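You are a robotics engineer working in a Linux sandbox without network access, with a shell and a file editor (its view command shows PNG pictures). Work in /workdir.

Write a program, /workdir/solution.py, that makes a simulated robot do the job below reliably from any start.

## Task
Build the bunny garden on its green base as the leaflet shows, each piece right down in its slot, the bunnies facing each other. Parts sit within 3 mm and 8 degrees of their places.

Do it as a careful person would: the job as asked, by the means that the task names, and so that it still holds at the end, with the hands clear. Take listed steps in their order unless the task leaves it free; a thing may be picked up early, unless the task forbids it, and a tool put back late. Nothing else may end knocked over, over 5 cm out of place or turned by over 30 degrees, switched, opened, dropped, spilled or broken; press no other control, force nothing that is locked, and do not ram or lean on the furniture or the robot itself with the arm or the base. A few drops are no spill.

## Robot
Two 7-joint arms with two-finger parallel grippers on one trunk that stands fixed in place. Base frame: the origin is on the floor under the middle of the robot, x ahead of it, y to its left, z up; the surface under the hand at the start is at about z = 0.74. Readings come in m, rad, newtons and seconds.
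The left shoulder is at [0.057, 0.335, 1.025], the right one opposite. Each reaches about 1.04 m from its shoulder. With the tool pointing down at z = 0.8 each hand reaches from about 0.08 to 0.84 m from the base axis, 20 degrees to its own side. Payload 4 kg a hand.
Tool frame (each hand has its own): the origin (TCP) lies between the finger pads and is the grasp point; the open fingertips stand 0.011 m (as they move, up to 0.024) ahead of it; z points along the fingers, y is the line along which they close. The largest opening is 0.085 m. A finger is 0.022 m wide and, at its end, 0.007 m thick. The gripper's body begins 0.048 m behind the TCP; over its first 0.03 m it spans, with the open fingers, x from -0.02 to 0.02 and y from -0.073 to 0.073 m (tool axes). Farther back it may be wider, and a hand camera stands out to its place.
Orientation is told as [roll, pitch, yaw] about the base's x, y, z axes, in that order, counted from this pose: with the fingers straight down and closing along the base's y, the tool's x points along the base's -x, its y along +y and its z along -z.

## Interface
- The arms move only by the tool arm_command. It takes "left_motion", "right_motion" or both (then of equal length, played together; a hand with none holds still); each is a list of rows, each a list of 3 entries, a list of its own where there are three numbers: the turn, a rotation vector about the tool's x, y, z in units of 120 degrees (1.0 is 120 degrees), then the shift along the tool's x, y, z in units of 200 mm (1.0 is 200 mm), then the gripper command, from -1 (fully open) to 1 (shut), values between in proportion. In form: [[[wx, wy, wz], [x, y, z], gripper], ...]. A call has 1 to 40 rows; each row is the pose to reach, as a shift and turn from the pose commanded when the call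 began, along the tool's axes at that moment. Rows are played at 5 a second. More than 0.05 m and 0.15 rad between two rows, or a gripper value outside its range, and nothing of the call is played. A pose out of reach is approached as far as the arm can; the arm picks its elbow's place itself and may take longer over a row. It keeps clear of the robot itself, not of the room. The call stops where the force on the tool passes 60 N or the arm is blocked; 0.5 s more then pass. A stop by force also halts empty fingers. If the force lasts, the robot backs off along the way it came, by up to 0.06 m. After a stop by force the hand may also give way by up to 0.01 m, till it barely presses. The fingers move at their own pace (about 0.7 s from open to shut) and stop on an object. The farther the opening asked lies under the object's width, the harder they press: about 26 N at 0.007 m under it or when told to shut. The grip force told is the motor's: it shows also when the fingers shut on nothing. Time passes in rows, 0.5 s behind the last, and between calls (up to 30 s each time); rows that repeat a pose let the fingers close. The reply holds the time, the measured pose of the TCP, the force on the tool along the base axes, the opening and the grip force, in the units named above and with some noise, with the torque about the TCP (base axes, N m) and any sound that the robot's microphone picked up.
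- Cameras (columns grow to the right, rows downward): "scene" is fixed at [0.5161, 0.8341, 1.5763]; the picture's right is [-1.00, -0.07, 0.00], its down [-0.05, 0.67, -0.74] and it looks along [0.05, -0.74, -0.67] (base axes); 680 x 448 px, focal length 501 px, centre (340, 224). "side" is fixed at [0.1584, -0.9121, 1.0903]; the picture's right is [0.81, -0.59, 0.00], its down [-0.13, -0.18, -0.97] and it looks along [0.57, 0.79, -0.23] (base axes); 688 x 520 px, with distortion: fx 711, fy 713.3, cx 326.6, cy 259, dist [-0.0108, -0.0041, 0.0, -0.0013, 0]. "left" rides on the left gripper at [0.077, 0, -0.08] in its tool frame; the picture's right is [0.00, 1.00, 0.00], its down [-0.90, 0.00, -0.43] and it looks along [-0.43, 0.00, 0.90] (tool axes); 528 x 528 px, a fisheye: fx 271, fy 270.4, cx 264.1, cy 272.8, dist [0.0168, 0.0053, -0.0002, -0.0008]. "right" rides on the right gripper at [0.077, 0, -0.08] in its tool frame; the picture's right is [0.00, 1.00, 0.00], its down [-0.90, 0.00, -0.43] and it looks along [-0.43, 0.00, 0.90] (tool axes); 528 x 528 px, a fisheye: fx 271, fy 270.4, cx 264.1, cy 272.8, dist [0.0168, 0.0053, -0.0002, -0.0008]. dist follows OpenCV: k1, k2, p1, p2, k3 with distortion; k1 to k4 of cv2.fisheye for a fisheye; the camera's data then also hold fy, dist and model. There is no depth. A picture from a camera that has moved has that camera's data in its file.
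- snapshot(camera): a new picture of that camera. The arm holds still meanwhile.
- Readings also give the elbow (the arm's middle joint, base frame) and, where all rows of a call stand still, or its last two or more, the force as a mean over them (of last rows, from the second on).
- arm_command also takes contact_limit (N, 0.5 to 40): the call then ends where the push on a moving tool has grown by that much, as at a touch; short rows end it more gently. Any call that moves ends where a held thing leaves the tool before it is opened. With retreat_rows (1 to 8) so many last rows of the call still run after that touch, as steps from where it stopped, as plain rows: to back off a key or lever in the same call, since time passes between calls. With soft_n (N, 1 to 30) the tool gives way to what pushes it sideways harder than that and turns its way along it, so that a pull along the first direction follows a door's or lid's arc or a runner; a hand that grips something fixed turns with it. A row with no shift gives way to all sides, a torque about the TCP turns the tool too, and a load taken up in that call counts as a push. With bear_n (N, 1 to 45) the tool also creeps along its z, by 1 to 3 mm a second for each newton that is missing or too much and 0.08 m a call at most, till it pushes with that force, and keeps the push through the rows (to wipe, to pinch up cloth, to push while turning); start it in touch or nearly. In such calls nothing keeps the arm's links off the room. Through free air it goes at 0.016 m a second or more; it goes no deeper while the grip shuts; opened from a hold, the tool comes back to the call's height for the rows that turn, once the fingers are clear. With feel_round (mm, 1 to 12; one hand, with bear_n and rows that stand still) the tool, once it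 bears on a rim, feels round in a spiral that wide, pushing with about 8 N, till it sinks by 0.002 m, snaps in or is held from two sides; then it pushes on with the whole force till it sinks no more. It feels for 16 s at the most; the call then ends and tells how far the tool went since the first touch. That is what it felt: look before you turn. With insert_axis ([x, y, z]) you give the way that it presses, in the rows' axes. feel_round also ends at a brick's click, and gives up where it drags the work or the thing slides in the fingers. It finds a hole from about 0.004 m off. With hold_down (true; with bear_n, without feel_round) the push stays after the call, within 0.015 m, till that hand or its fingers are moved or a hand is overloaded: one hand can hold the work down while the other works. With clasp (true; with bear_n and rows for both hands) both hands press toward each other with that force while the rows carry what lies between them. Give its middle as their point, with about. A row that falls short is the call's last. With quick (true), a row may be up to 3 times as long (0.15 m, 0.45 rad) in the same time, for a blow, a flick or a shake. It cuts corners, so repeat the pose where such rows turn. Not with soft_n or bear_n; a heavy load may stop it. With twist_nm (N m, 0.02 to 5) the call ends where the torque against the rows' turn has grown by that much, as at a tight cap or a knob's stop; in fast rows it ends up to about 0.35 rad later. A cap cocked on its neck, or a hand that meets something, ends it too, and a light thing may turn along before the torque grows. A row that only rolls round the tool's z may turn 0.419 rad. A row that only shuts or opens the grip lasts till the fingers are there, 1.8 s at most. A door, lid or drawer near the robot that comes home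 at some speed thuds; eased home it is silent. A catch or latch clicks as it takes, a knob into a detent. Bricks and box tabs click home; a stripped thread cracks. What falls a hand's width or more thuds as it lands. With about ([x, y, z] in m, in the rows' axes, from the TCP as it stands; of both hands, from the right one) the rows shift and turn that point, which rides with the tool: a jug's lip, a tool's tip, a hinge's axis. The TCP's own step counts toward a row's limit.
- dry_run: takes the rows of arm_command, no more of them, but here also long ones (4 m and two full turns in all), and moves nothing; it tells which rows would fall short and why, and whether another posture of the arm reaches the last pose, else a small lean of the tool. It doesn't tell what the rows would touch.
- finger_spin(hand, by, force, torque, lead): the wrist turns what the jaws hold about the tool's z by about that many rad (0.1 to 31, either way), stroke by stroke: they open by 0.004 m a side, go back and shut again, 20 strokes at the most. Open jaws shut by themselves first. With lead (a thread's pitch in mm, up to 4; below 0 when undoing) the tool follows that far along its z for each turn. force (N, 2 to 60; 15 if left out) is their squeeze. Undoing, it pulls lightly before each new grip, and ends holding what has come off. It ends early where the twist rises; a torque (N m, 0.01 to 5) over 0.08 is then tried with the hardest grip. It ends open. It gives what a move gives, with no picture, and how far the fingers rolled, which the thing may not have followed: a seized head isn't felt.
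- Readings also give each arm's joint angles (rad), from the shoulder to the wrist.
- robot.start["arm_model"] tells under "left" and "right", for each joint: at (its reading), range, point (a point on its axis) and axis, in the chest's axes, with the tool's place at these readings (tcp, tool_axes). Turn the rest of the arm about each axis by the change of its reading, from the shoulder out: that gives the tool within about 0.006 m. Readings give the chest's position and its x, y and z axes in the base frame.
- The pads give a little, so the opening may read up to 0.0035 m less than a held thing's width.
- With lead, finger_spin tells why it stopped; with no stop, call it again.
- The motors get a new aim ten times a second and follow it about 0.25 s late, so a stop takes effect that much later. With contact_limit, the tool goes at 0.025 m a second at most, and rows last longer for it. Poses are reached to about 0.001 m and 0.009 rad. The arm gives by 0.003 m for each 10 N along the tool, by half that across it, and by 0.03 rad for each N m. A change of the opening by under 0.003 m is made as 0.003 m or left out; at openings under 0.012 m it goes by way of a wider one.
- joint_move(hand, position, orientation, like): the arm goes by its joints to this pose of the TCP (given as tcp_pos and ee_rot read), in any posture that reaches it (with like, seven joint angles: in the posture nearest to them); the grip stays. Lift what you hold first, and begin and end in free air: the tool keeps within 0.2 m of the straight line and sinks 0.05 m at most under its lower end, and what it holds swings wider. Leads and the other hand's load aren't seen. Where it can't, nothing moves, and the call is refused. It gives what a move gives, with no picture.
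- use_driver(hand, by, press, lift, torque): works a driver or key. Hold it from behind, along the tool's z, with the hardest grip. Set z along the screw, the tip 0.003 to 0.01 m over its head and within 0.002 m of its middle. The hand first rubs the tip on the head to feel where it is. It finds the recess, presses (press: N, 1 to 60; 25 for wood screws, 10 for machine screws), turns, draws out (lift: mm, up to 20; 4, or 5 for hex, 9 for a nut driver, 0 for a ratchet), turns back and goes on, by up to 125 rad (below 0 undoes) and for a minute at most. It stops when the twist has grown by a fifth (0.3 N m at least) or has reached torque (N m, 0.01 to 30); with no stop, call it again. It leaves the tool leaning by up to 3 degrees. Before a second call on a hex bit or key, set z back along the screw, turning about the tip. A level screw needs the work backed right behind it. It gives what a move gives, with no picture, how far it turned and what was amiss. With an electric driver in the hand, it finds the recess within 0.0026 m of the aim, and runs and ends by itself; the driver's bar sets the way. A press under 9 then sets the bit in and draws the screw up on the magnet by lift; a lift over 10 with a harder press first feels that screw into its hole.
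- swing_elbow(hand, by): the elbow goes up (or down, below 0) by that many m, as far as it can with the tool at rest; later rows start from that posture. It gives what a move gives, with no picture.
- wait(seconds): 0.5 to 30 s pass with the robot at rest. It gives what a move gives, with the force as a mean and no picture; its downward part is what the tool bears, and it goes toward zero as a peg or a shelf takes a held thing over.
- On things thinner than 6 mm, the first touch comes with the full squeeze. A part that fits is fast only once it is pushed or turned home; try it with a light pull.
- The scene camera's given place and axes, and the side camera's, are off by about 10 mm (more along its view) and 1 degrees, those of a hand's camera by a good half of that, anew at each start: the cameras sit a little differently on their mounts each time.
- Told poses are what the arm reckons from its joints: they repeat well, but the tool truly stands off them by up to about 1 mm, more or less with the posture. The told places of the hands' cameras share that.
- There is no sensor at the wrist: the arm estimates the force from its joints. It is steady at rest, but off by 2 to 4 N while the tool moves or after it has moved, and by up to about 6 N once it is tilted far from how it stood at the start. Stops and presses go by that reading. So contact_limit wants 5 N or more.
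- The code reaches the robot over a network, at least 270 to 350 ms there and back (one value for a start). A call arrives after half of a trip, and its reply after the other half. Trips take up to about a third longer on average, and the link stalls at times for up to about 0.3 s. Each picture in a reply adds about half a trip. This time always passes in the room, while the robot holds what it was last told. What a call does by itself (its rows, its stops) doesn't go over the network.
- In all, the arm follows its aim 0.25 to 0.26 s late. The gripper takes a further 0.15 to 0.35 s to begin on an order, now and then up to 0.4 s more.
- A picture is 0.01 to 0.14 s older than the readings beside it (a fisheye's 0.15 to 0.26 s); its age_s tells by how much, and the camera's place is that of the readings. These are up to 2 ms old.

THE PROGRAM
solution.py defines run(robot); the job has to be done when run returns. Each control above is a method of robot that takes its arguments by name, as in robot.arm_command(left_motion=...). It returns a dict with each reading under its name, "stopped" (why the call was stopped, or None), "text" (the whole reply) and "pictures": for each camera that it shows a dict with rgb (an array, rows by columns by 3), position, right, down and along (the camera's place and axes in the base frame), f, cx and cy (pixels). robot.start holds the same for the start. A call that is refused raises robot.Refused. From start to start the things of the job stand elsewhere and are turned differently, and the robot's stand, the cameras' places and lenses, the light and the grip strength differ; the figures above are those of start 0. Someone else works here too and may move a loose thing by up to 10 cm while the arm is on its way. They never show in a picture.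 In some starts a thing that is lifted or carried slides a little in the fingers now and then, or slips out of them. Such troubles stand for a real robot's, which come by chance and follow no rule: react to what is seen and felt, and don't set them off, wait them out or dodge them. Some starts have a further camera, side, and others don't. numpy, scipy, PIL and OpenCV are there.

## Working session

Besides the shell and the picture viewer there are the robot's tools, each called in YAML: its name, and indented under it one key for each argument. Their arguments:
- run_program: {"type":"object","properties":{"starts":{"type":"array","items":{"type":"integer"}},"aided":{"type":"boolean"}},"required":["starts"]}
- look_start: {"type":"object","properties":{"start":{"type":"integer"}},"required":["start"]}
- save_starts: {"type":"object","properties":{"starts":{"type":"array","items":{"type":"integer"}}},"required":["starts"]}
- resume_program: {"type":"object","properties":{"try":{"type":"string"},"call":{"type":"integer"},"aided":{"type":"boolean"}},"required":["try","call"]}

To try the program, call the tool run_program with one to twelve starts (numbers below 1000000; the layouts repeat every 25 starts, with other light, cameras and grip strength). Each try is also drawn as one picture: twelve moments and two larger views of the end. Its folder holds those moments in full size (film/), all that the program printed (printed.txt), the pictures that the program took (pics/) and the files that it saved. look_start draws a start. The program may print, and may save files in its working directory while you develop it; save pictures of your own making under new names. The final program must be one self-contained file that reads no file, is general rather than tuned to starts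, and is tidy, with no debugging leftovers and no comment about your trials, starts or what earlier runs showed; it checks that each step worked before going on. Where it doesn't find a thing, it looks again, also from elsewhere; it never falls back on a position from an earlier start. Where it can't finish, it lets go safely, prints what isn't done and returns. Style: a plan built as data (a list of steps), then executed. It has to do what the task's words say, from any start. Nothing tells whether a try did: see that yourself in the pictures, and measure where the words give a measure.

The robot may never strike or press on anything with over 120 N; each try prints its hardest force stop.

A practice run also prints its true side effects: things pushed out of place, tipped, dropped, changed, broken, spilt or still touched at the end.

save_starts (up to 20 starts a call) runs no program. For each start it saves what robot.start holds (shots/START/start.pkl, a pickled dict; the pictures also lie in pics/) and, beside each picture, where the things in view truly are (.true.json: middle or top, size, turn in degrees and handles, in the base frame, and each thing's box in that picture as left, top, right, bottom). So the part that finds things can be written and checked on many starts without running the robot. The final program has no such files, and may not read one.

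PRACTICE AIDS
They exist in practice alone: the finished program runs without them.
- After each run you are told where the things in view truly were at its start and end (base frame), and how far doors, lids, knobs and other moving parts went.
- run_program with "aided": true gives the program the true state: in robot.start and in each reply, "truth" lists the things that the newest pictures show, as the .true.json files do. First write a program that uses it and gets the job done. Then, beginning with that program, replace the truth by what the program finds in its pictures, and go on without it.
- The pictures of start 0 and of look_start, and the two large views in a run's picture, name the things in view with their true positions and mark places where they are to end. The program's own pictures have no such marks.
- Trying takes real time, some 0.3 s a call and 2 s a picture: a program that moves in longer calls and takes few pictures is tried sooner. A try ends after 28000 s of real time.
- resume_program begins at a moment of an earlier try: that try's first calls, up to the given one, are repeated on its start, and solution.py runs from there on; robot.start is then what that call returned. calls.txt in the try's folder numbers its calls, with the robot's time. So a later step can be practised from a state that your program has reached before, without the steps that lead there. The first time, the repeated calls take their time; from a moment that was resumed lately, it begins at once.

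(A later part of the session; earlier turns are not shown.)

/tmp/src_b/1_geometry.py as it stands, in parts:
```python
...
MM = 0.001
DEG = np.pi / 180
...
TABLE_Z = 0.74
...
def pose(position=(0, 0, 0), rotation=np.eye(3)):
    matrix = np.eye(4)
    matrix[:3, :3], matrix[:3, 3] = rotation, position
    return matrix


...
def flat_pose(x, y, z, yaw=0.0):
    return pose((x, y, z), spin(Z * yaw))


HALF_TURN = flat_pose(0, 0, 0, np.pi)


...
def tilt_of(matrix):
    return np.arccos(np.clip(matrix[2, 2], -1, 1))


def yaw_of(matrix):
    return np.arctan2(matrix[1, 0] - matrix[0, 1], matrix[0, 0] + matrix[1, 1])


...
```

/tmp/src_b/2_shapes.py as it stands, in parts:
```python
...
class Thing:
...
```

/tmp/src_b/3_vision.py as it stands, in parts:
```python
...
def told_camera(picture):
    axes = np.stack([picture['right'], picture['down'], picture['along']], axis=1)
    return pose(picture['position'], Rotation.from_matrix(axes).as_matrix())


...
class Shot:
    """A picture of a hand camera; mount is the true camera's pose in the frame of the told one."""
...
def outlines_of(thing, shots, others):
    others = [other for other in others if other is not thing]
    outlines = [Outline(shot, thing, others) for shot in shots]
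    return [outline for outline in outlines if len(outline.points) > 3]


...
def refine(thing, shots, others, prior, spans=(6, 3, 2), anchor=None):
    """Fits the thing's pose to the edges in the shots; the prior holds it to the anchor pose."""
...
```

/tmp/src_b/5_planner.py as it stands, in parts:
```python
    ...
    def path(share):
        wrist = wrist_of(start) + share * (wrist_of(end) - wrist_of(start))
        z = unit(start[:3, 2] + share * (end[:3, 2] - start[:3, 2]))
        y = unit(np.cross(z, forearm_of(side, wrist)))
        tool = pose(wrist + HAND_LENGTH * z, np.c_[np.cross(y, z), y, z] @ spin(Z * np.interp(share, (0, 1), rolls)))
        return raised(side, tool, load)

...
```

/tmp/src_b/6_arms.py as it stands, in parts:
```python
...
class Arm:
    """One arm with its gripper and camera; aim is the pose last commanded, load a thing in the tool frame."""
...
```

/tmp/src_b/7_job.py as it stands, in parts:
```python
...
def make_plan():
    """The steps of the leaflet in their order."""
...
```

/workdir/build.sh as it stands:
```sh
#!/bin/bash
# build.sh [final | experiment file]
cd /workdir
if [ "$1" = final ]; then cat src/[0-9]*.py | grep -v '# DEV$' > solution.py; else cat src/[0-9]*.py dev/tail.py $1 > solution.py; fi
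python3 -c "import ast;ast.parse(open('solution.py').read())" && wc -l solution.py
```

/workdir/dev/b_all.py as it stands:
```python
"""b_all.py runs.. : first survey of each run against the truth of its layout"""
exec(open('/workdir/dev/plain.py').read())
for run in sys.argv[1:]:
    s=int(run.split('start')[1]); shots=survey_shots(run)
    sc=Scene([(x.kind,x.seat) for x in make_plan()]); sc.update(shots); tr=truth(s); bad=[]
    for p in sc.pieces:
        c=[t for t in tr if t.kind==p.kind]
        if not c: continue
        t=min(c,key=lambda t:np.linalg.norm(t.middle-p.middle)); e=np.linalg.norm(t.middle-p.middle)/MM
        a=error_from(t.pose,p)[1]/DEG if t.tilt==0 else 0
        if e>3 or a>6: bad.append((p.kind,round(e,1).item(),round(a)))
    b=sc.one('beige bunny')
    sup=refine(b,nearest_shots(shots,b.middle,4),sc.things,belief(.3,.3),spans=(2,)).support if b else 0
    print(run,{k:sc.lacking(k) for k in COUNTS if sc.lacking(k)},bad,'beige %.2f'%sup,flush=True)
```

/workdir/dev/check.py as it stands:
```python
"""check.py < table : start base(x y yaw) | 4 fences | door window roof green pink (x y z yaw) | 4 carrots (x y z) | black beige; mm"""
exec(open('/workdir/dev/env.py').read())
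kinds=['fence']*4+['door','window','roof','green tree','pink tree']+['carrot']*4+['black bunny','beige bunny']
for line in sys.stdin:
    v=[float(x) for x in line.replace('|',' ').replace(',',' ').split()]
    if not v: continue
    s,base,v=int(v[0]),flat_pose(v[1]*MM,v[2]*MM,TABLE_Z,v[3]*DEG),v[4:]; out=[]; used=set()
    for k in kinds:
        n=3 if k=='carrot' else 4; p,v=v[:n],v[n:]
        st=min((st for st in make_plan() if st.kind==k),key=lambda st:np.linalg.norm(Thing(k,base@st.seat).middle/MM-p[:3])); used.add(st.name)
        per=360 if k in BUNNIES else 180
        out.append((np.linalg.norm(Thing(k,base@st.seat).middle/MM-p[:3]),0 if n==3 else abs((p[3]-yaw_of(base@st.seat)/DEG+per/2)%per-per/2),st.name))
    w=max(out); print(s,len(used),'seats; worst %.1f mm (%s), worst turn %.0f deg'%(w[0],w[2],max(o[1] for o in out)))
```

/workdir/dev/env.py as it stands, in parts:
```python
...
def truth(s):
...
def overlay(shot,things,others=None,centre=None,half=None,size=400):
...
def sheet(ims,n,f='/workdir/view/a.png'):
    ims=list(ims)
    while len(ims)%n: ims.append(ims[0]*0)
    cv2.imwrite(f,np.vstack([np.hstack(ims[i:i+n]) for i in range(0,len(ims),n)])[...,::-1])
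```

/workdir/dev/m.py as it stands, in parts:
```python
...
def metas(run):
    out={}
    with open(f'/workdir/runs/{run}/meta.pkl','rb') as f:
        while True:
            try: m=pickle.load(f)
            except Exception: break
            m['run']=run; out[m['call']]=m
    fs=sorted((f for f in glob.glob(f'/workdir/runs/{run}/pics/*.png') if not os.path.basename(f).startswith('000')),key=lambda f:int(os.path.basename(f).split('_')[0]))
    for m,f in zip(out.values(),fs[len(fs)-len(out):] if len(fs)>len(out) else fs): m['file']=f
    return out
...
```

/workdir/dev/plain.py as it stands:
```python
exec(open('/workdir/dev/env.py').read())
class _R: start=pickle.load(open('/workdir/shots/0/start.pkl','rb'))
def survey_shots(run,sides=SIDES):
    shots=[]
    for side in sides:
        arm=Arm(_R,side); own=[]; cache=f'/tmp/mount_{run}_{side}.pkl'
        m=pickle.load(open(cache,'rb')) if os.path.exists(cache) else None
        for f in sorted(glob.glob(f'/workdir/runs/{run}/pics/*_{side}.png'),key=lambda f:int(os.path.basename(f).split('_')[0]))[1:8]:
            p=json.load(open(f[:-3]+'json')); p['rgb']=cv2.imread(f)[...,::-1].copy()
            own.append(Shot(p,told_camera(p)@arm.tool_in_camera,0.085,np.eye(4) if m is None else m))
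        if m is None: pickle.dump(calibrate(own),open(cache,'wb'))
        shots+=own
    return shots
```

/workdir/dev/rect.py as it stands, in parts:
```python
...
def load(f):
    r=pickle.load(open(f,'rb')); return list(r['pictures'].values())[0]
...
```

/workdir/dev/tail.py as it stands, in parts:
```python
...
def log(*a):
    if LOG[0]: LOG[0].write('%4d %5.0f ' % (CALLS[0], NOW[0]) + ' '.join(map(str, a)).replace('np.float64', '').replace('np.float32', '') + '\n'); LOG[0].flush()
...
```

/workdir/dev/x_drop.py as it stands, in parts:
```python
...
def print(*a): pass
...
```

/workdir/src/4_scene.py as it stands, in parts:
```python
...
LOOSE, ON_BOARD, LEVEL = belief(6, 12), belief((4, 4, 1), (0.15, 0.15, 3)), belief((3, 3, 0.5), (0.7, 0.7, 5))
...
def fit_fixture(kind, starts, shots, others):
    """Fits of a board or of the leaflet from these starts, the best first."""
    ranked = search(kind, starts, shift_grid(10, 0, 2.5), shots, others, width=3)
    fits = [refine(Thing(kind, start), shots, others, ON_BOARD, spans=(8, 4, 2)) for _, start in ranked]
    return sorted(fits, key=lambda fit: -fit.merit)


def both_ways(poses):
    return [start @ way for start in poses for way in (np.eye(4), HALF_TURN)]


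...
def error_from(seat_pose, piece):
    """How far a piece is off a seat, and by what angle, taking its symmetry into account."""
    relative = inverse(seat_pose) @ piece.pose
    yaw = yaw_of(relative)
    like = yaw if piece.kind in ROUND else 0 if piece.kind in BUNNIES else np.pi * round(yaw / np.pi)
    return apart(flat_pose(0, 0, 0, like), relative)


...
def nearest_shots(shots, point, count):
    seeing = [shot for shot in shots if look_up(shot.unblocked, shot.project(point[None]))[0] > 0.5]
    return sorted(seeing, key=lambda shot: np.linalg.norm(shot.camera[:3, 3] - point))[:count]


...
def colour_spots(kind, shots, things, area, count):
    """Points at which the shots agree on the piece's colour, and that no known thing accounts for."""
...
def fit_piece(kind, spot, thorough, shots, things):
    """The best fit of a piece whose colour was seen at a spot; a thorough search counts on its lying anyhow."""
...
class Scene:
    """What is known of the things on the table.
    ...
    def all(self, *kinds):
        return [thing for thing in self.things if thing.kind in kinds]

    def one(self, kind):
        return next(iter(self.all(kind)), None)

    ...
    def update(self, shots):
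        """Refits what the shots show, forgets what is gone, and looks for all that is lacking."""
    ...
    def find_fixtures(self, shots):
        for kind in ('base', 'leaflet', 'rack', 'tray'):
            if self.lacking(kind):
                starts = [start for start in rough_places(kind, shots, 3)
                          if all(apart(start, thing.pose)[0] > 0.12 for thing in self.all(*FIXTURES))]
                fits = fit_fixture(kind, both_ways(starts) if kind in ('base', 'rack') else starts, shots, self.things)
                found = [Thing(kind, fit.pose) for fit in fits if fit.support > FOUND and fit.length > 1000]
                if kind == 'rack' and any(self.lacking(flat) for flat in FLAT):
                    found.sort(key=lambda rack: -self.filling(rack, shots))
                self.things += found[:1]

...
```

View /workdir/view/egg42.png

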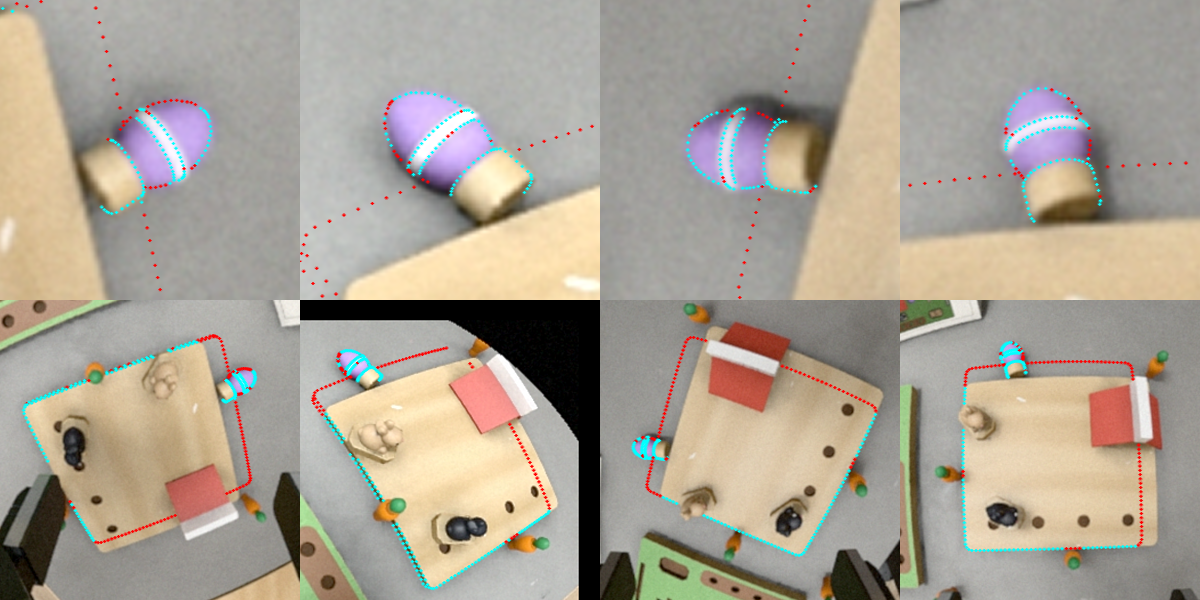

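```bash
cd /workdir && python - <<'E'
def sub(p,a,b):
    s=open(p).read(); assert s.count(a)==1,a; open(p,'w').write(s.replace(a,b))
sub('src/1_geometry.py',"HALF_TURN = flat_pose(0, 0, 0, np.pi)\n","HALF_TURN, QUARTER_TURN = flat_pose(0, 0, 0, np.pi), flat_pose(0, 0, 0, np.pi / 2)\n")
sub('src/4_scene.py',"""def both_ways(poses):
    return [start @ way for start in poses for way in (np.eye(4), HALF_TURN)]""","""def both_ways(poses, turn=HALF_TURN):
    return [start @ way for start in poses for way in (np.eye(4), turn)]""")
sub('src/4_scene.py',"""                fits = fit_fixture(kind, both_ways(starts) if kind in ('base', 'rack') else starts, shots, self.things)
""","""                starts = starts if kind == 'leaflet' else both_ways(starts, QUARTER_TURN if kind == 'tray' else HALF_TURN)
                fits = fit_fixture(kind, starts, shots, self.things)
""")
sub('dev/b_all.py',"'beige %.2f'%sup,","'beige %.2f'%sup,'tray %.0f'%(yaw_of(sc.one('tray').pose)/DEG%180),")
E
python dev/b_all.py $(cd runs; ls -d 022* 021* 027*) > /tmp/all_1.txt 2>&1 &
python dev/b_all.py $(cd runs; ls -d 028* 023*) > /tmp/all_2.txt 2>&1 &
wait; cat /tmp/all_1.txt /tmp/all_2.txt
```

```text
021_start25 {} [] beige 0.66 tray 84
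021_start27 {} [] beige 0.61 tray 87
021_start28 {} [] beige 0.59 tray 96
021_start29 {} [] beige 0.59 tray 89
021_start30 {} [] beige 0.58 tray 89
021_start31 {} [] beige 0.47 tray 87
021_start32 {} [] beige 0.49 tray 87
021_start34 {} [] beige 0.65 tray 93
022_start26 {} [] beige 0.52 tray 90
022_start33 {} [] beige 0.51 tray 86
022_start34 {} [] beige 0.65 tray 92
022_start37 {} [] beige 0.54 tray 95
022_start38 {} [] beige 0.60 tray 86
022_start40 {} [] beige 0.61 tray 87
022_start41 {} [] beige 0.62 tray 96
022_start42 {} [] beige 0.55 tray 91
027_start59 {} [] beige 0.67 tray 92
027_start67 {} [] beige 0.49 tray 91
027_start69 {'carrot': 1} [] beige 0.53 tray 89
027_start71 {} [] beige 0.67 tray 97
023_start59 {} [] beige 0.67 tray 93
023_start60 {} [] beige 0.53 tray 94
023_start61 {} [] beige 0.61 tray 87
023_start64 {} [] beige 0.63 tray 92
023_start67 {} [] beige 0.48 tray 91
023_start68 {} [] beige 0.61 tray 87
023_start69 {} [] beige 0.51 tray 89
023_start71 {} [] beige 0.67 tray 97
023_start72 {} [] beige 0.54 tray 89
023_start73 {} [] beige 0.64 tray 89
028_start100 {} [] beige 0.70 tray 84
028_start101 {} [] beige 0.50 tray 90
028_start102 {} [] beige 0.59 tray 87
028_start103 {} [] beige 0.55 tray 95
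028_start104 {} [] beige 0.62 tray 89
028_start105 {} [] beige 0.59 tray 89
028_start106 {} [] beige 0.57 tray 87
028_start107 {} [] beige 0.58 tray 87
028_start108 {} [] beige 0.37 tray 86
028_start109 {} [] beige 0.67 tray 92
```

```bash
cd /workdir && grep "scene lacks" runs/027_start69/log.txt | head -3; (SRC=/tmp/src_b python dev/b_all.py 027_start69 &) ; cat > /tmp/car.py <<'E'
exec(open('dev/plain.py').read())
shots=survey_shots('027_start69')
sc=Scene([(x.kind,x.seat) for x in make_plan()]); sc.update(shots)
t,=[t for t in truth(69) if t.kind=='carrot' and all(np.linalg.norm(t.middle-p.middle)>.005 for p in sc.all('carrot'))]
print('true',t.middle,t.tilt)
oth=[x for x in sc.things if x.kind not in ('carrot','egg')]
for spot in colour_spots('carrot',shots,oth,sc.area,7):
    f=fit_piece('carrot',spot,True,shots,oth); print(spot,Thing('carrot',f.pose).middle,'tilt %.0f sup %.2f len %.0f'%(tilt_of(f.pose)/DEG,f.support,f.length))
ns=nearest_shots(shots,t.middle,4)
sheet([overlay(s,[t],sc.things,t.middle,0.06,300) for s in ns],4,'/workdir/view/car69.png')
E
python /tmp/car.py
```

```text
  29    65 scene lacks {'carrot': 1} seated ................
  59   140 scene lacks {} seated ................
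 574  1199 scene lacks {} seated XXXXXXXXXXXXXXXX
027_start69 {'carrot': 1} [] beige 0.53 tray 89
true [ 0.544 -0.244  0.758] 90
[ 0.736 -0.232  0.77 ] [ 0.737 -0.231  0.769] tilt 0 sup 0.73 len 320
[ 0.56  -0.212  0.758] [ 0.56  -0.212  0.771] tilt 0 sup 0.63 len 302
[ 0.56 -0.36  0.77] [ 0.558 -0.362  0.771] tilt 0 sup 0.66 len 277
[ 0.536 -0.248  0.758] [ 0.561 -0.212  0.771] tilt 0 sup 0.64 len 234
[0.536 0.008 0.77 ] [0.536 0.011 0.759] tilt 86 sup 0.09 len 240
[ 0.772 -0.62   0.746] [ 0.787 -0.622  0.735] tilt 91 sup 0.19 len 169
[ 0.912 -0.612  0.77 ] [ 0.908 -0.619  0.743] tilt 93 sup 0.23 len 84
```

View /workdir/view/car69.png

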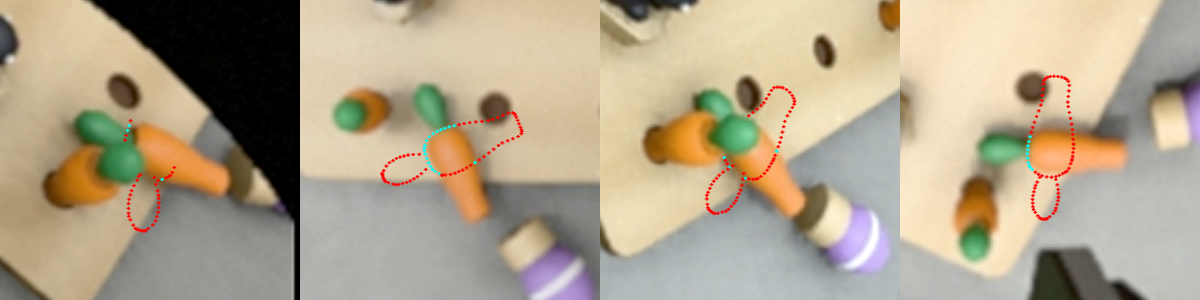

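```bash
cd /workdir && ./build.sh final && python -c "import solution; print('ok')"; grep -c "log(" solution.py; awk 'length>130' solution.py | wc -l; python -m pyflakes solution.py 2>&1 | head; md5sum solution.py; cp solution.py /tmp/solution_final_b.py; diff /tmp/solution_final_a.py solution.py | grep -c '^>'
```

```text
2547 solution.py
ok
0
0
python3.13: No module named pyflakes
59a9eba9d5429fce4e13f3a973caea49  solution.py
18
```

run_program:
  starts: [110,111,112,113,114,115,116,117,118,119]

```text
start 110: the program ran to its end; ended at 1228 s after 634 calls; force stops 0; side effects: none; picture: runs/029_start110/film.png
truly, at the start (base frame, m): garden base middle [0.63, 0.129, 0.75], turned -167.0 degrees; picket fence middle [0.561, 0.453, 0.771], turned -90.0 degrees; picket fence middle [0.605, 0.453, 0.771], turned -90.0 degrees; picket fence middle [0.649, 0.453, 0.771], turned -90.0 degrees; picket fence middle [0.693, 0.453, 0.771], turned -90.0 degrees; hutch door wall middle [0.561, 0.319, 0.782], turned -90.0 degrees; hutch window wall middle [0.605, 0.319, 0.782], turned -90.0 degrees; hutch roof middle [0.739, -0.255, 0.771], turned -51.0 degrees; green tree half middle [0.649, 0.318, 0.799], turned -90.0 degrees; pink tree half middle [0.693, 0.318, 0.799], turned -90.0 degrees; wooden carrot middle [0.669, -0.044, 0.769], turned 136.0 degrees; wooden carrot middle [0.766, -0.064, 0.769], turned -72.0 degrees; wooden carrot middle [0.558, -0.202, 0.769], turned 102.0 degrees; wooden carrot middle [0.585, -0.292, 0.769], turned -83.0 degrees; black garden bunny middle [0.65, -0.14, 0.775], turned 86.0 degrees; beige garden bunny middle [0.709, -0.161, 0.775], turned -91.0 degrees
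truly, at the end (base frame, m): garden base middle [0.63, 0.129, 0.75], turned -167.0 degrees; picket fence middle [0.7, 0.068, 0.779], turned 13.0 degrees; picket fence middle [0.593, 0.043, 0.779], turned 13.0 degrees; picket fence middle [0.746, 0.144, 0.779], turned -77.0 degrees; picket fence middle [0.519, 0.091, 0.779], turned -77.0 degrees; hutch door wall middle [0.687, 0.14, 0.79], turned 13.0 degrees; hutch window wall middle [0.697, 0.096, 0.79], turned -167.0 degrees; hutch roof middle [0.692, 0.119, 0.822], turned 13.0 degrees; green tree half middle [0.576, 0.09, 0.807], turned 13.0 degrees; pink tree half middle [0.575, 0.089, 0.807], turned -77.0 degrees; wooden carrot middle [0.67, 0.204, 0.78], turned -167.0 degrees; wooden carrot middle [0.703, 0.212, 0.78], turned -106.0 degrees; wooden carrot middle [0.638, 0.197, 0.78], turned 130.0 degrees; wooden carrot middle [0.606, 0.19, 0.78], turned -160.0 degrees; black garden bunny middle [0.671, 0.169, 0.776], turned 14.0 degrees; beige garden bunny middle [0.551, 0.166, 0.776], turned -168.0 degrees
The bunny garden is built.

start 111: the program ran to its end; ended at 1177 s after 655 calls; force stops 0; side effects: none; picture: runs/029_start111/film.png
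truly, at the start (base frame, m): garden base middle [0.748, -0.105, 0.75], turned -92.0 degrees; picket fence middle [0.641, 0.24, 0.771], turned -92.0 degrees; picket fence middle [0.685, 0.238, 0.771], turned -92.0 degrees; picket fence middle [0.729, 0.237, 0.771], turned -92.0 degrees; picket fence middle [0.772, 0.236, 0.771], turned -92.0 degrees; hutch door wall middle [0.637, 0.106, 0.782], turned -92.0 degrees; hutch window wall middle [0.681, 0.105, 0.782], turned -92.0 degrees; hutch roof middle [0.687, -0.49, 0.771], turned -68.0 degrees; green tree half middle [0.725, 0.103, 0.799], turned -92.0 degrees; pink tree half middle [0.769, 0.102, 0.799], turned -92.0 degrees; wooden carrot middle [0.606, -0.307, 0.772], turned -93.0 degrees; wooden carrot middle [0.603, -0.357, 0.772], turned -93.0 degrees; wooden carrot middle [0.781, -0.37, 0.769], turned 171.0 degrees; wooden carrot middle [0.564, -0.401, 0.769], turned -146.0 degrees; black garden bunny middle [0.697, -0.353, 0.775], turned 115.0 degrees; beige garden bunny middle [0.754, -0.286, 0.775], turned 68.0 degrees
truly, at the end (base frame, m): garden base middle [0.708, -0.104, 0.75], turned -103.0 degrees; picket fence middle [0.795, -0.066, 0.779], turned -103.0 degrees; picket fence middle [0.771, -0.174, 0.779], turned -102.0 degrees; picket fence middle [0.745, 0.007, 0.779], turned -13.0 degrees; picket fence middle [0.695, -0.219, 0.779], turned -12.0 degrees; hutch door wall middle [0.723, -0.048, 0.79], turned -103.0 degrees; hutch window wall middle [0.768, -0.058, 0.79], turned -103.0 degrees; hutch roof middle [0.745, -0.053, 0.822], turned -103.0 degrees; green tree half middle [0.72, -0.17, 0.807], turned -102.0 degrees; pink tree half middle [0.72, -0.17, 0.807], turned -12.0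 degrees; wooden carrot middle [0.644, -0.099, 0.78], turned 2.0 degrees; wooden carrot middle [0.659, -0.034, 0.78], turned -32.0 degrees; wooden carrot middle [0.651, -0.067, 0.78], turned -155.0 degrees; wooden carrot middle [0.666, -0.002, 0.78], turned -11.0 degrees; black garden bunny middle [0.691, -0.049, 0.776], turned 77.0 degrees; beige garden bunny middle [0.641, -0.158, 0.776], turned -103.0 degrees
The bunny garden is built.

start 112: the program ran to its end; ended at 1161 s after 620 calls; force stops 0; side effects: none; picture: runs/029_start112/film.png
truly, at the start (base frame, m): garden base middle [0.603, 0.072, 0.75], turned 11.0 degrees; picket fence middle [0.548, 0.437, 0.771], turned -85.0 degrees; picket fence middle [0.592, 0.441, 0.771], turned -85.0 degrees; picket fence middle [0.636, 0.444, 0.771], turned -85.0 degrees; picket fence middle [0.68, 0.448, 0.771], turned -85.0 degrees; hutch door wall middle [0.559, 0.303, 0.782], turned -85.0 degrees; hutch window wall middle [0.603, 0.307, 0.782], turned -85.0 degrees; hutch roof middle [0.754, -0.237, 0.776], turned 68.0 degrees; green tree half middle [0.647, 0.311, 0.799], turned -85.0 degrees; pink tree half middle [0.691, 0.314, 0.799], turned -85.0 degrees; wooden carrot middle [0.771, -0.08, 0.769], turned 68.0 degrees; wooden carrot middle [0.623, -0.297, 0.769], turned -118.0 degrees; wooden carrot middle [0.599, -0.205, 0.772], turned -85.0 degrees; wooden carrot middle [0.695, -0.054, 0.769], turned 125.0 degrees; black garden bunny middle [0.65, -0.081, 0.775], turned -78.0 degrees; beige garden bunny middle [0.715, -0.115, 0.775], turned -85.0 degrees
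truly, at the end (base frame, m): garden base middle [0.603, 0.072, 0.75], turned 11.0 degrees; picket fence middle [0.535, 0.136, 0.779], turned 11.0 degrees; picket fence middle [0.642, 0.157, 0.779], turned 11.0 degrees; picket fence middle [0.487, 0.061, 0.779], turned -79.0 degrees; picket fence middle [0.715, 0.106, 0.779], turned -79.0 degrees; hutch door wall middle [0.545, 0.063, 0.79], turned 11.0 degrees; hutch window wall middle [0.536, 0.108, 0.79], turned -169.0 degrees; hutch roof middle [0.541, 0.086, 0.822], turned -169.0 degrees; green tree half middle [0.659, 0.109, 0.807], turned 11.0 degrees; pink tree half middle [0.659, 0.109, 0.807], turned -79.0 degrees; wooden carrot middle [0.527, -0.008, 0.78], turned 155.0 degrees; wooden carrot middle [0.591, 0.004, 0.78], turned -170.0 degrees; wooden carrot middle [0.624, 0.011, 0.78], turned -163.0 degrees; wooden carrot middle [0.559, -0.002, 0.78], turned 61.0 degrees; black garden bunny middle [0.559, 0.034, 0.776], turned -168.0 degrees; beige garden bunny middle [0.68, 0.032, 0.776], turned 11.0 degrees
The bunny garden is built.

start 113: the program ran to its end; ended at 1575 s after 783 calls; force stops 0; side effects: none; picture: runs/029_start113/film.png
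truly, at the start (base frame, m): garden base middle [0.611, -0.13, 0.75], turned 16.0 degrees; picket fence middle [0.632, 0.221, 0.771], turned -97.0 degrees; picket fence middle [0.676, 0.216, 0.771], turned -97.0 degrees; picket fence middle [0.719, 0.21, 0.771], turned -97.0 degrees; picket fence middle [0.763, 0.204, 0.771], turned -97.0 degrees; hutch door wall middle [0.615, 0.088, 0.782], turned -97.0 degrees; hutch window wall middle [0.658, 0.083, 0.782], turned -97.0 degrees; hutch roof middle [0.713, -0.464, 0.771], turned 163.0 degrees; green tree half middle [0.702, 0.077, 0.799], turned -97.0 degrees; pink tree half middle [0.746, 0.071, 0.799], turned -97.0 degrees; wooden carrot middle [0.57, -0.326, 0.772], turned -94.0 degrees; wooden carrot middle [0.741, -0.399, 0.769], turned -118.0 degrees; wooden carrot middle [0.522, -0.486, 0.769], turned -141.0 degrees; wooden carrot middle [0.596, -0.527, 0.769], turned 62.0 degrees; black garden bunny middle [0.647, -0.324, 0.775], turned -86.0 degrees; beige garden bunny middle [0.692, -0.355, 0.775], turned -94.0 degrees
truly, at the end (base frame, m): garden base middle [0.611, -0.13, 0.75], turned 16.0 degrees; picket fence middle [0.538, -0.072, 0.779], turned 16.0 degrees; picket fence middle [0.644, -0.042, 0.779], turned 15.0 degrees; picket fence middle [0.496, -0.15, 0.779], turned -74.0 degrees; picket fence middle [0.72, -0.088, 0.779], turned -74.0 degrees; hutch door wall middle [0.555, -0.143, 0.79], turned 15.0 degrees; hutch window wall middle [0.542, -0.099, 0.79], turned 15.0 degrees; hutch roof middle [0.548, -0.121, 0.822], turned -165.0 degrees; green tree half middle [0.665, -0.088, 0.807], turned 15.0 degrees; pink tree half middle [0.665, -0.089, 0.807], turned -75.0 degrees; wooden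 carrot middle [0.637, -0.189, 0.78], turned -75.0 degrees; wooden carrot middle [0.573, -0.207, 0.78], turned -59.0 degrees; wooden carrot middle [0.606, -0.198, 0.78], turned -116.0 degrees; wooden carrot middle [0.542, -0.216, 0.78], turned 106.0 degrees; black garden bunny middle [0.57, -0.171, 0.776], turned -164.0 degrees; beige garden bunny middle [0.691, -0.164, 0.776], turned 15.0 degrees
carrot 2: the carrot slipped out of the fingers
The bunny garden is built.

start 114: the program ran to its end; ended at 1201 s after 626 calls; force stops 0; side effects: none; picture: runs/029_start114/film.png
truly, at the start (base frame, m): garden base middle [0.639, 0.084, 0.75], turned 168.0 degrees; picket fence middle [0.579, 0.423, 0.771], turned -86.0 degrees; picket fence middle [0.623, 0.426, 0.771], turned -86.0 degrees; picket fence middle [0.667, 0.43, 0.771], turned -86.0 degrees; picket fence middle [0.711, 0.433, 0.771], turned -86.0 degrees; hutch door wall middle [0.589, 0.289, 0.782], turned -86.0 degrees; hutch window wall middle [0.633, 0.293, 0.782], turned -86.0 degrees; hutch roof middle [0.765, -0.283, 0.772], turned -121.0 degrees; green tree half middle [0.677, 0.296, 0.799], turned -86.0 degrees; pink tree half middle [0.721, 0.299, 0.799], turned -86.0 degrees; wooden carrot middle [0.616, -0.068, 0.769], turned -63.0 degrees; wooden carrot middle [0.549, -0.194, 0.769], turned -20.0 degrees; wooden carrot middle [0.553, -0.151, 0.769], turned -104.0 degrees; wooden carrot middle [0.595, -0.264, 0.772], turned -88.0 degrees; black garden bunny middle [0.682, -0.147, 0.775], turned 173.0 degrees; beige garden bunny middle [0.742, -0.116, 0.775], turned 132.0 degrees
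truly, at the end (base frame, m): garden base middle [0.639, 0.084, 0.75], turned 168.0 degrees; picket fence middle [0.677, -0.002, 0.779], turned -12.0 degrees; picket fence middle [0.57, 0.021, 0.779], turned 168.0 degrees; picket fence middle [0.75, 0.048, 0.779], turned -102.0 degrees; picket fence middle [0.523, 0.097, 0.779], turned -102.0 degrees; hutch door wall middle [0.696, 0.07, 0.79], turned -12.0 degrees; hutch window wall middle [0.686, 0.025, 0.79], turned 168.0 degrees; hutch roof middle [0.691, 0.049, 0.822], turned -12.0 degrees; green tree half middle [0.573, 0.072, 0.807], turned -12.0 degrees; pink tree half middle [0.573, 0.071, 0.807], turned -102.0 degrees; wooden carrot middle [0.675, 0.142, 0.78], turned -94.0 degrees; wooden carrot middle [0.74, 0.129, 0.78], turned 1.0 degrees; wooden carrot middle [0.708, 0.135, 0.78], turned -103.0 degrees; wooden carrot middle [0.643, 0.149, 0.78], turned 171.0 degrees; black garden bunny middle [0.694, 0.102, 0.776], turned -12.0 degrees; beige garden bunny middle [0.583, 0.151, 0.776], turned 168.0 degrees
beige bunny: the beige bunny is not where it was
The bunny garden is built.

start 115: the program ran to its end; ended at 1271 s after 658 calls; force stops 0; side effects: none; picture: runs/029_start115/film.png
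truly, at the start (base frame, m): garden base middle [0.604, -0.035, 0.75], turned -174.0 degrees; picket fence middle [0.573, 0.31, 0.771], turned -93.0 degrees; picket fence middle [0.617, 0.308, 0.771], turned -93.0 degrees; picket fence middle [0.661, 0.305, 0.771], turned -93.0 degrees; picket fence middle [0.705, 0.303, 0.771], turned -93.0 degrees; hutch door wall middle [0.565, 0.176, 0.782], turned -93.0 degrees; hutch window wall middle [0.609, 0.174, 0.782], turned -93.0 degrees; hutch roof middle [0.704, -0.403, 0.771], turned 178.0 degrees; green tree half middle [0.653, 0.171, 0.799], turned -93.0 degrees; pink tree half middle [0.697, 0.169, 0.799], turned -93.0 degrees; wooden carrot middle [0.568, -0.433, 0.769], turned 23.0 degrees; wooden carrot middle [0.508, -0.183, 0.769], turned -47.0 degrees; wooden carrot middle [0.489, -0.389, 0.769], turned -146.0 degrees; wooden carrot middle [0.492, -0.346, 0.769], turned -73.0 degrees; black garden bunny middle [0.659, -0.314, 0.775], turned -59.0 degrees; beige garden bunny middle [0.691, -0.217, 0.775], turned 100.0 degrees
truly, at the end (base frame, m): garden base middle [0.604, -0.035, 0.75], turned -174.0 degrees; picket fence middle [0.668, -0.104, 0.779], turned 7.0 degrees; picket fence middle [0.49, -0.06, 0.779], turned 96.0 degrees; picket fence middle [0.558, -0.117, 0.779], turned -173.0 degrees; picket fence middle [0.721, -0.034, 0.779], turned -84.0 degrees; hutch door wall middle [0.662, -0.03, 0.79], turned -174.0 degrees; hutch window wall middle [0.667, -0.076, 0.79], turned 6.0 degrees; hutch roof middle [0.665, -0.054, 0.822], turned -174.0 degrees; green tree half middle [0.546, -0.068, 0.807], turned 6.0 degrees; pink tree half middle [0.546, -0.068, 0.807], turned -84.0 degrees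; wooden carrot middle [0.687, 0.039, 0.78], turned 162.0 degrees; wooden carrot middle [0.653, 0.035, 0.78], turned 26.0 degrees; wooden carrot middle [0.621, 0.031, 0.78], turned -48.0 degrees; wooden carrot middle [0.588, 0.028, 0.78], turned -68.0 degrees; black garden bunny middle [0.651, -0.001, 0.776], turned 6.0 degrees; beige garden bunny middle [0.53, 0.011, 0.776], turned -174.0 degrees
back right fence: the fence slipped out of the fingers
The bunny garden is built.

start 116: the program ran to its end; ended at 1179 s after 622 calls; force stops 0; side effects: none; picture: runs/029_start116/film.png
truly, at the start (base frame, m): garden base middle [0.681, -0.03, 0.75], turned -79.0 degrees; picket fence middle [0.608, 0.305, 0.771], turned -84.0 degrees; picket fence middle [0.652, 0.309, 0.771], turned -84.0 degrees; picket fence middle [0.696, 0.314, 0.771], turned -84.0 degrees; picket fence middle [0.74, 0.318, 0.771], turned -84.0 degrees; hutch door wall middle [0.621, 0.172, 0.782], turned -84.0 degrees; hutch window wall middle [0.665, 0.176, 0.782], turned -84.0 degrees; hutch roof middle [0.817, -0.398, 0.771], turned 9.0 degrees; green tree half middle [0.709, 0.18, 0.799], turned -84.0 degrees; pink tree half middle [0.753, 0.184, 0.799], turned -84.0 degrees; wooden carrot middle [0.658, -0.237, 0.772], turned -84.0 degrees; wooden carrot middle [0.611, -0.216, 0.769], turned 10.0 degrees; wooden carrot middle [0.657, -0.196, 0.769], turned 159.0 degrees; wooden carrot middle [0.624, -0.262, 0.769], turned -110.0 degrees; black garden bunny middle [0.717, -0.251, 0.775], turned -84.0 degrees; beige garden bunny middle [0.792, -0.193, 0.775], turned -162.0 degrees
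truly, at the end (base frame, m): garden base middle [0.681, -0.03, 0.75], turned -79.0 degrees; picket fence middle [0.745, 0.037, 0.779], turned -79.0 degrees; picket fence middle [0.765, -0.071, 0.779], turned -79.0 degrees; picket fence middle [0.671, 0.086, 0.779], turned 11.0 degrees; picket fence middle [0.714, -0.142, 0.779], turned 11.0 degrees; hutch door wall middle [0.672, 0.027, 0.79], turned -79.0 degrees; hutch window wall middle [0.717, 0.036, 0.79], turned -79.0 degrees; hutch roof middle [0.695, 0.032, 0.822], turned 101.0 degrees; green tree half middle [0.717, -0.087, 0.807], turned -79.0 degrees; pink tree half middle [0.718, -0.086, 0.807], turned 10.0 degrees; wooden carrot middle [0.62, -0.052, 0.78], turned 46.0 degrees; wooden carrot middle [0.607, 0.014, 0.78], turned 6.0 degrees; wooden carrot middle [0.6, 0.046, 0.78], turned 119.0 degrees; wooden carrot middle [0.613, -0.019, 0.78], turned -115.0 degrees; black garden bunny middle [0.643, 0.014, 0.776], turned 101.0 degrees; beige garden bunny middle [0.64, -0.108, 0.776], turned -79.0 degrees
roof: the roof is not where it was
The bunny garden is built.

start 117: the program ran to its end; ended at 1236 s after 634 calls; force stops 0; side effects: none; picture: runs/029_start117/film.png
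truly, at the start (base frame, m): garden base middle [0.614, -0.01, 0.75], turned 3.0 degrees; picket fence middle [0.561, 0.349, 0.771], turned -89.0 degrees; picket fence middle [0.605, 0.35, 0.771], turned -89.0 degrees; picket fence middle [0.649, 0.351, 0.771], turned -89.0 degrees; picket fence middle [0.693, 0.352, 0.771], turned -89.0 degrees; hutch door wall middle [0.564, 0.215, 0.782], turned -89.0 degrees; hutch window wall middle [0.608, 0.216, 0.782], turned -89.0 degrees; hutch roof middle [0.685, -0.349, 0.771], turned 91.0 degrees; green tree half middle [0.652, 0.217, 0.799], turned -89.0 degrees; pink tree half middle [0.696, 0.218, 0.799], turned -89.0 degrees; wooden carrot middle [0.486, -0.139, 0.769], turned 0.0 degrees; wooden carrot middle [0.751, -0.381, 0.769], turned -28.0 degrees; wooden carrot middle [0.531, -0.282, 0.769], turned 141.0 degrees; wooden carrot middle [0.623, -0.15, 0.769], turned -39.0 degrees; black garden bunny middle [0.579, -0.209, 0.775], turned 63.0 degrees; beige garden bunny middle [0.685, -0.176, 0.775], turned 41.0 degrees
truly, at the end (base frame, m): garden base middle [0.614, -0.01, 0.75], turned 3.0 degrees; picket fence middle [0.556, 0.063, 0.779], turned 3.0 degrees; picket fence middle [0.665, 0.068, 0.779], turned 3.0 degrees; picket fence middle [0.498, -0.004, 0.779], turned 93.0 degrees; picket fence middle [0.729, 0.008, 0.779], turned -87.0 degrees; hutch door wall middle [0.556, -0.011, 0.79], turned 3.0 degrees; hutch window wall middle [0.554, 0.035, 0.79], turned -177.0 degrees; hutch roof middle [0.555, 0.013, 0.822], turned -177.0 degrees; green tree half middle [0.675, 0.019, 0.807], turned 3.0 degrees; pink tree half middle [0.675, 0.018, 0.807], turned -87.0 degrees; wooden carrot middle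 [0.528, -0.078, 0.78], turned -89.0 degrees; wooden carrot middle [0.56, -0.077, 0.78], turned -24.0 degrees; wooden carrot middle [0.626, -0.073, 0.78], turned 51.0 degrees; wooden carrot middle [0.593, -0.075, 0.78], turned -68.0 degrees; black garden bunny middle [0.566, -0.042, 0.776], turned -177.0 degrees; beige garden bunny middle [0.685, -0.061, 0.776], turned 3.0 degrees
roof: the robot refused a move: it found no way there; nothing moved
The bunny garden is built.

start 118: the program ran to its end; ended at 1385 s after 720 calls; force stops 0; side effects: none; picture: runs/029_start118/film.png
truly, at the start (base frame, m): garden base middle [0.619, -0.102, 0.75], turned 92.0 degrees; picket fence middle [0.606, 0.241, 0.771], turned -93.0 degrees; picket fence middle [0.65, 0.238, 0.771], turned -93.0 degrees; picket fence middle [0.693, 0.236, 0.771], turned -93.0 degrees; picket fence middle [0.737, 0.234, 0.771], turned -93.0 degrees; hutch door wall middle [0.599, 0.107, 0.782], turned -93.0 degrees; hutch window wall middle [0.643, 0.105, 0.782], turned -93.0 degrees; hutch roof middle [0.677, -0.509, 0.773], turned -3.0 degrees; green tree half middle [0.687, 0.102, 0.799], turned -93.0 degrees; pink tree half middle [0.731, 0.1, 0.799], turned -93.0 degrees; wooden carrot middle [0.652, -0.264, 0.769], turned -176.0 degrees; wooden carrot middle [0.756, -0.353, 0.769], turned -68.0 degrees; wooden carrot middle [0.529, -0.451, 0.769], turned 87.0 degrees; wooden carrot middle [0.533, -0.393, 0.769], turned -159.0 degrees; black garden bunny middle [0.59, -0.289, 0.775], turned 146.0 degrees; beige garden bunny middle [0.698, -0.328, 0.775], turned -93.0 degrees
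truly, at the end (base frame, m): garden base middle [0.619, -0.102, 0.75], turned 92.0 degrees; picket fence middle [0.545, -0.159, 0.779], turned -88.0 degrees; picket fence middle [0.542, -0.049, 0.779], turned -88.0 degrees; picket fence middle [0.603, 0.013, 0.779], turned -178.0 degrees; picket fence middle [0.612, -0.218, 0.779], turned 2.0 degrees; hutch door wall middle [0.62, -0.16, 0.79], turned -88.0 degrees; hutch window wall middle [0.573, -0.162, 0.79], turned -87.0 degrees; hutch roof middle [0.598, -0.161, 0.822], turned 92.0 degrees; green tree half middle [0.591, -0.041, 0.807], turned -88.0 degrees; pink tree half middle [0.591, -0.041, 0.807], turned 2.0 degrees; wooden carrot middle [0.683, -0.091, 0.78], turned 152.0 degrees; wooden carrot middle [0.687, -0.189, 0.78], turned -72.0 degrees; wooden carrot middle [0.684, -0.124, 0.78], turned -163.0 degrees; wooden carrot middle [0.686, -0.156, 0.78], turned -64.0 degrees; black garden bunny middle [0.65, -0.151, 0.776], turned -88.0 degrees; beige garden bunny middle [0.671, -0.031, 0.776], turned 92.0 degrees
window wall: the window slipped out of the fingers
beige bunny: the beige bunny slipped out of the fingers
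left fence: the fence slipped out of the fingers
The bunny garden is built.

start 119: the program ran to its end; ended at 1155 s after 618 calls; force stops 0; side effects: none; picture: runs/029_start119/film.png
truly, at the start (base frame, m): garden base middle [0.606, -0.028, 0.75], turned -162.0 degrees; picket fence middle [0.573, 0.333, 0.771], turned -91.0 degrees; picket fence middle [0.617, 0.332, 0.771], turned -91.0 degrees; picket fence middle [0.661, 0.331, 0.771], turned -91.0 degrees; picket fence middle [0.705, 0.331, 0.771], turned -91.0 degrees; hutch door wall middle [0.571, 0.199, 0.782], turned -91.0 degrees; hutch window wall middle [0.615, 0.198, 0.782], turned -91.0 degrees; hutch roof middle [0.725, -0.336, 0.771], turned 169.0 degrees; green tree half middle [0.659, 0.197, 0.799], turned -91.0 degrees; pink tree half middle [0.703, 0.196, 0.799], turned -91.0 degrees; wooden carrot middle [0.561, -0.211, 0.772], turned -91.0 degrees; wooden carrot middle [0.544, -0.244, 0.758], turned 112.0 degrees; wooden carrot middle [0.737, -0.231, 0.769], turned -178.0 degrees; wooden carrot middle [0.559, -0.361, 0.772], turned -91.0 degrees; black garden bunny middle [0.618, -0.219, 0.775], turned 31.0 degrees; beige garden bunny middle [0.64, -0.3, 0.775], turned -108.0 degrees
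truly, at the end (base frame, m): garden base middle [0.606, -0.028, 0.75], turned -162.0 degrees; picket fence middle [0.682, -0.084, 0.779], turned 18.0 degrees; picket fence middle [0.577, -0.117, 0.779], turned 18.0 degrees; picket fence middle [0.72, -0.004, 0.779], turned -72.0 degrees; picket fence middle [0.499, -0.075, 0.779], turned -72.0 degrees; hutch door wall middle [0.662, -0.013, 0.79], turned 18.0 degrees; hutch window wall middle [0.676, -0.057, 0.79], turned 18.0 degrees; hutch roof middle [0.669, -0.035, 0.822], turned -162.0 degrees; green tree half middle [0.555, -0.071, 0.807], turned 18.0 degrees; pink tree half middle [0.555, -0.072, 0.807], turned -72.0 degrees; wooden carrot middle [0.609, 0.04, 0.78], turned 165.0 degrees; wooden carrot middle [0.578, 0.03, 0.78], turned 122.0 degrees; wooden carrot middle [0.672, 0.06, 0.78], turned -178.0 degrees; wooden carrot middle [0.641, 0.05, 0.779], turned -135.0 degrees; black garden bunny middle [0.645, 0.014, 0.776], turned 17.0 degrees; beige garden bunny middle [0.525, 0.002, 0.776], turned -162.0 degrees
The bunny garden is built.
```

```bash
cd /workdir && python dev/check.py <<'E'
110 630 129 -167 | 700 68 779 13, 593 43 779 13, 746 144 779 -77, 519 91 779 -77 | 687 140 790 13, 697 96 790 -167, 692 119 822 13, 576 90 807 13, 575 89 807 -77 | 670 204 780, 703 212 780, 638 197 780, 606 190 780 | 671 169 776 14, 551 166 776 -168
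111 708 -104 -103 | 795 -66 779 -103, 771 -174 779 -102, 745 7 779 -13, 695 -219 779 -12 | 723 -48 790 -103, 768 -58 790 -103, 745 -53 822 -103, 720 -170 807 -102, 720 -170 807 -12 | 644 -99 780, 659 -34 780, 651 -67 780, 666 -2 780 | 691 -49 776 77, 641 -158 776 -103
112 603 72 11 | 535 136 779 11, 642 157 779 11, 487 61 779 -79, 715 106 779 -79 | 545 63 790 11, 536 108 790 -169, 541 86 822 -169, 659 109 807 11, 659 109 807 -79 | 527 -8 780, 591 4 780, 624 11 780, 559 -2 780 | 559 34 776 -168, 680 32 776 11
113 611 -130 16 | 538 -72 779 16, 644 -42 779 15, 496 -150 779 -74, 720 -88 779 -74 | 555 -143 790 15, 542 -99 790 15, 548 -121 822 -165, 665 -88 807 15, 665 -89 807 -75 | 637 -189 780, 573 -207 780, 606 -198 780, 542 -216 780 | 570 -171 776 -164, 691 -164 776 15
114 639 84 168 | 677 -2 779 -12, 570 21 779 168, 750 48 779 -102, 523 97 779 -102 | 696 70 790 -12, 686 25 790 168, 691 49 822 -12, 573 72 807 -12, 573 71 807 -102 | 675 142 780, 740 129 780, 708 135 780, 643 149 780 | 694 102 776 -12, 583 151 776 168
115 604 -35 -174 | 668 -104 779 7, 490 -60 779 96, 558 -117 779 -173, 721 -34 779 -84 | 662 -30 790 -174, 667 -76 790 6, 665 -54 822 -174, 546 -68 807 6, 546 -68 807 -84 | 687 39 780, 653 35 780, 621 31 780, 588 28 780 | 651 -1 776 6, 530 11 776 -174
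116 681 -30 -79 | 745 37 779 -79, 765 -71 779 -79, 671 86 779 11, 714 -142 779 11 | 672 27 790 -79, 717 36 790 -79, 695 32 822 101, 717 -87 807 -79, 718 -86 807 10 | 620 -52 780, 607 14 780, 600 46 780, 613 -19 780 | 643 14 776 101, 640 -108 776 -79
117 614 -10 3 | 556 63 779 3, 665 68 779 3, 498 -4 779 93, 729 8 779 -87 | 556 -11 790 3, 554 35 790 -177, 555 13 822 -177, 675 19 807 3, 675 18 807 -87 | 528 -78 780, 560 -77 780, 626 -73 780, 593 -75 780 | 566 -42 776 -177, 685 -61 776 3
118 619 -102 92 | 545 -159 779 -88, 542 -49 779 -88, 603 13 779 -178, 612 -218 779 2 | 620 -160 790 -88, 573 -162 790 -87, 598 -161 822 92, 591 -41 807 -88, 591 -41 807 2 | 683 -91 780, 687 -189 780, 684 -124 780, 686 -156 780 | 650 -151 776 -88, 671 -31 776 92
119 606 -28 -162 | 682 -84 779 18, 577 -117 779 18, 720 -4 779 -72, 499 -75 779 -72 | 662 -13 790 18, 676 -57 790 18, 669 -35 822 -162, 555 -71 807 18, 555 -72 807 -72 | 609 40 780, 578 30 780, 672 60 780, 641 50 779 | 645 14 776 17, 525 2 776 -162
E
cat > dev/ends.py <<'E'
"""ends.py run:x,y,yaw .. : last views of the garden, and the egg measured against the seat given by the true base pose"""
exec(open('/workdir/dev/plain.py').read())
ims=[]
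for a in sys.argv[1:]:
    run,b=a.split(':'); x,y,yaw=map(float,b.split(',')); base=Thing('base',flat_pose(x*MM,y*MM,TABLE_Z,yaw*DEG))
    fs=sorted(glob.glob(f'/workdir/runs/{run}/pics/*.png'),key=lambda f:int(os.path.basename(f).split('_')[0]))[-4:]
    side=fs[-1].split('_')[-1][:-4]; survey_shots(run,[side]); m=pickle.load(open(f'/tmp/mount_{run}_{side}.pkl','rb')); shots=[]
    for f in fs:
        p=json.load(open(f[:-3]+'json')); p['rgb']=cv2.imread(f)[...,::-1].copy(); shots.append(Shot(p,told_camera(p)@Arm(_R,side).tool_in_camera,0.085,m))
    th=[Thing(s.kind,base.pose@s.seat) for s in make_plan()]; e,=[t for t in th if t.kind=='egg']
    f=refine(e,shots,th+[base],LOOSE); d,an=error_from(e.pose,Thing('egg',f.pose))
    print(run,'egg %.1f mm %.1f deg support %.2f'%(np.linalg.norm(Thing('egg',f.pose).middle-e.middle)/MM,an/DEG,f.support))
    s=max(shots,key=lambda s:sum(o.weights.sum() for o in outlines_of(e,[s],th)))
    im=overlay(s,[],None,base.middle+.02*Z,0.135,320); cv2.putText(im,run[9:],(4,20),0,.7,(255,255,0),2); ims.append(im)
sheet(ims,5 if len(ims)<11 else 4,'/workdir/view/ends.png')
E
python dev/ends.py 029_start110:630,129,-167 029_start111:708,-104,-103 029_start112:603,72,11 029_start113:611,-130,15.5 029_start114:639,84,168 029_start115:604,-35,-174 029_start116:681,-30,-79 029_start117:614,-10,3 029_start118:619,-102,92 029_start119:606,-28,-162
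```

```text
110 15 seats; worst 1.8 mm (pink tree), worst turn 1 deg
111 15 seats; worst 2.4 mm (right fence), worst turn 1 deg
112 15 seats; worst 1.9 mm (roof), worst turn 1 deg
113 15 seats; worst 2.3 mm (roof), worst turn 1 deg
114 15 seats; worst 1.5 mm (pink tree), worst turn 0 deg
115 15 seats; worst 2.1 mm (green tree), worst turn 1 deg
116 15 seats; worst 1.9 mm (roof), worst turn 1 deg
117 15 seats; worst 2.3 mm (roof), worst turn 0 deg
118 15 seats; worst 1.4 mm (roof), worst turn 1 deg
119 15 seats; worst 2.4 mm (roof), worst turn 1 deg
029_start110 egg 0.5 mm 1.5 deg support 0.77
029_start111 egg 2.0 mm 2.2 deg support 0.83
029_start112 egg 0.9 mm 3.5 deg support 0.80
029_start113 egg 1.4 mm 2.8 deg support 0.79
029_start114 egg 0.7 mm 1.2 deg support 0.81
029_start115 egg 1.0 mm 1.0 deg support 0.84
029_start116 egg 0.7 mm 2.6 deg support 0.87
029_start117 egg 0.9 mm 0.6 deg support 0.82
029_start118 egg 1.1 mm 3.5 deg support 0.87
029_start119 egg 1.4 mm 0.6 deg support 0.82
```

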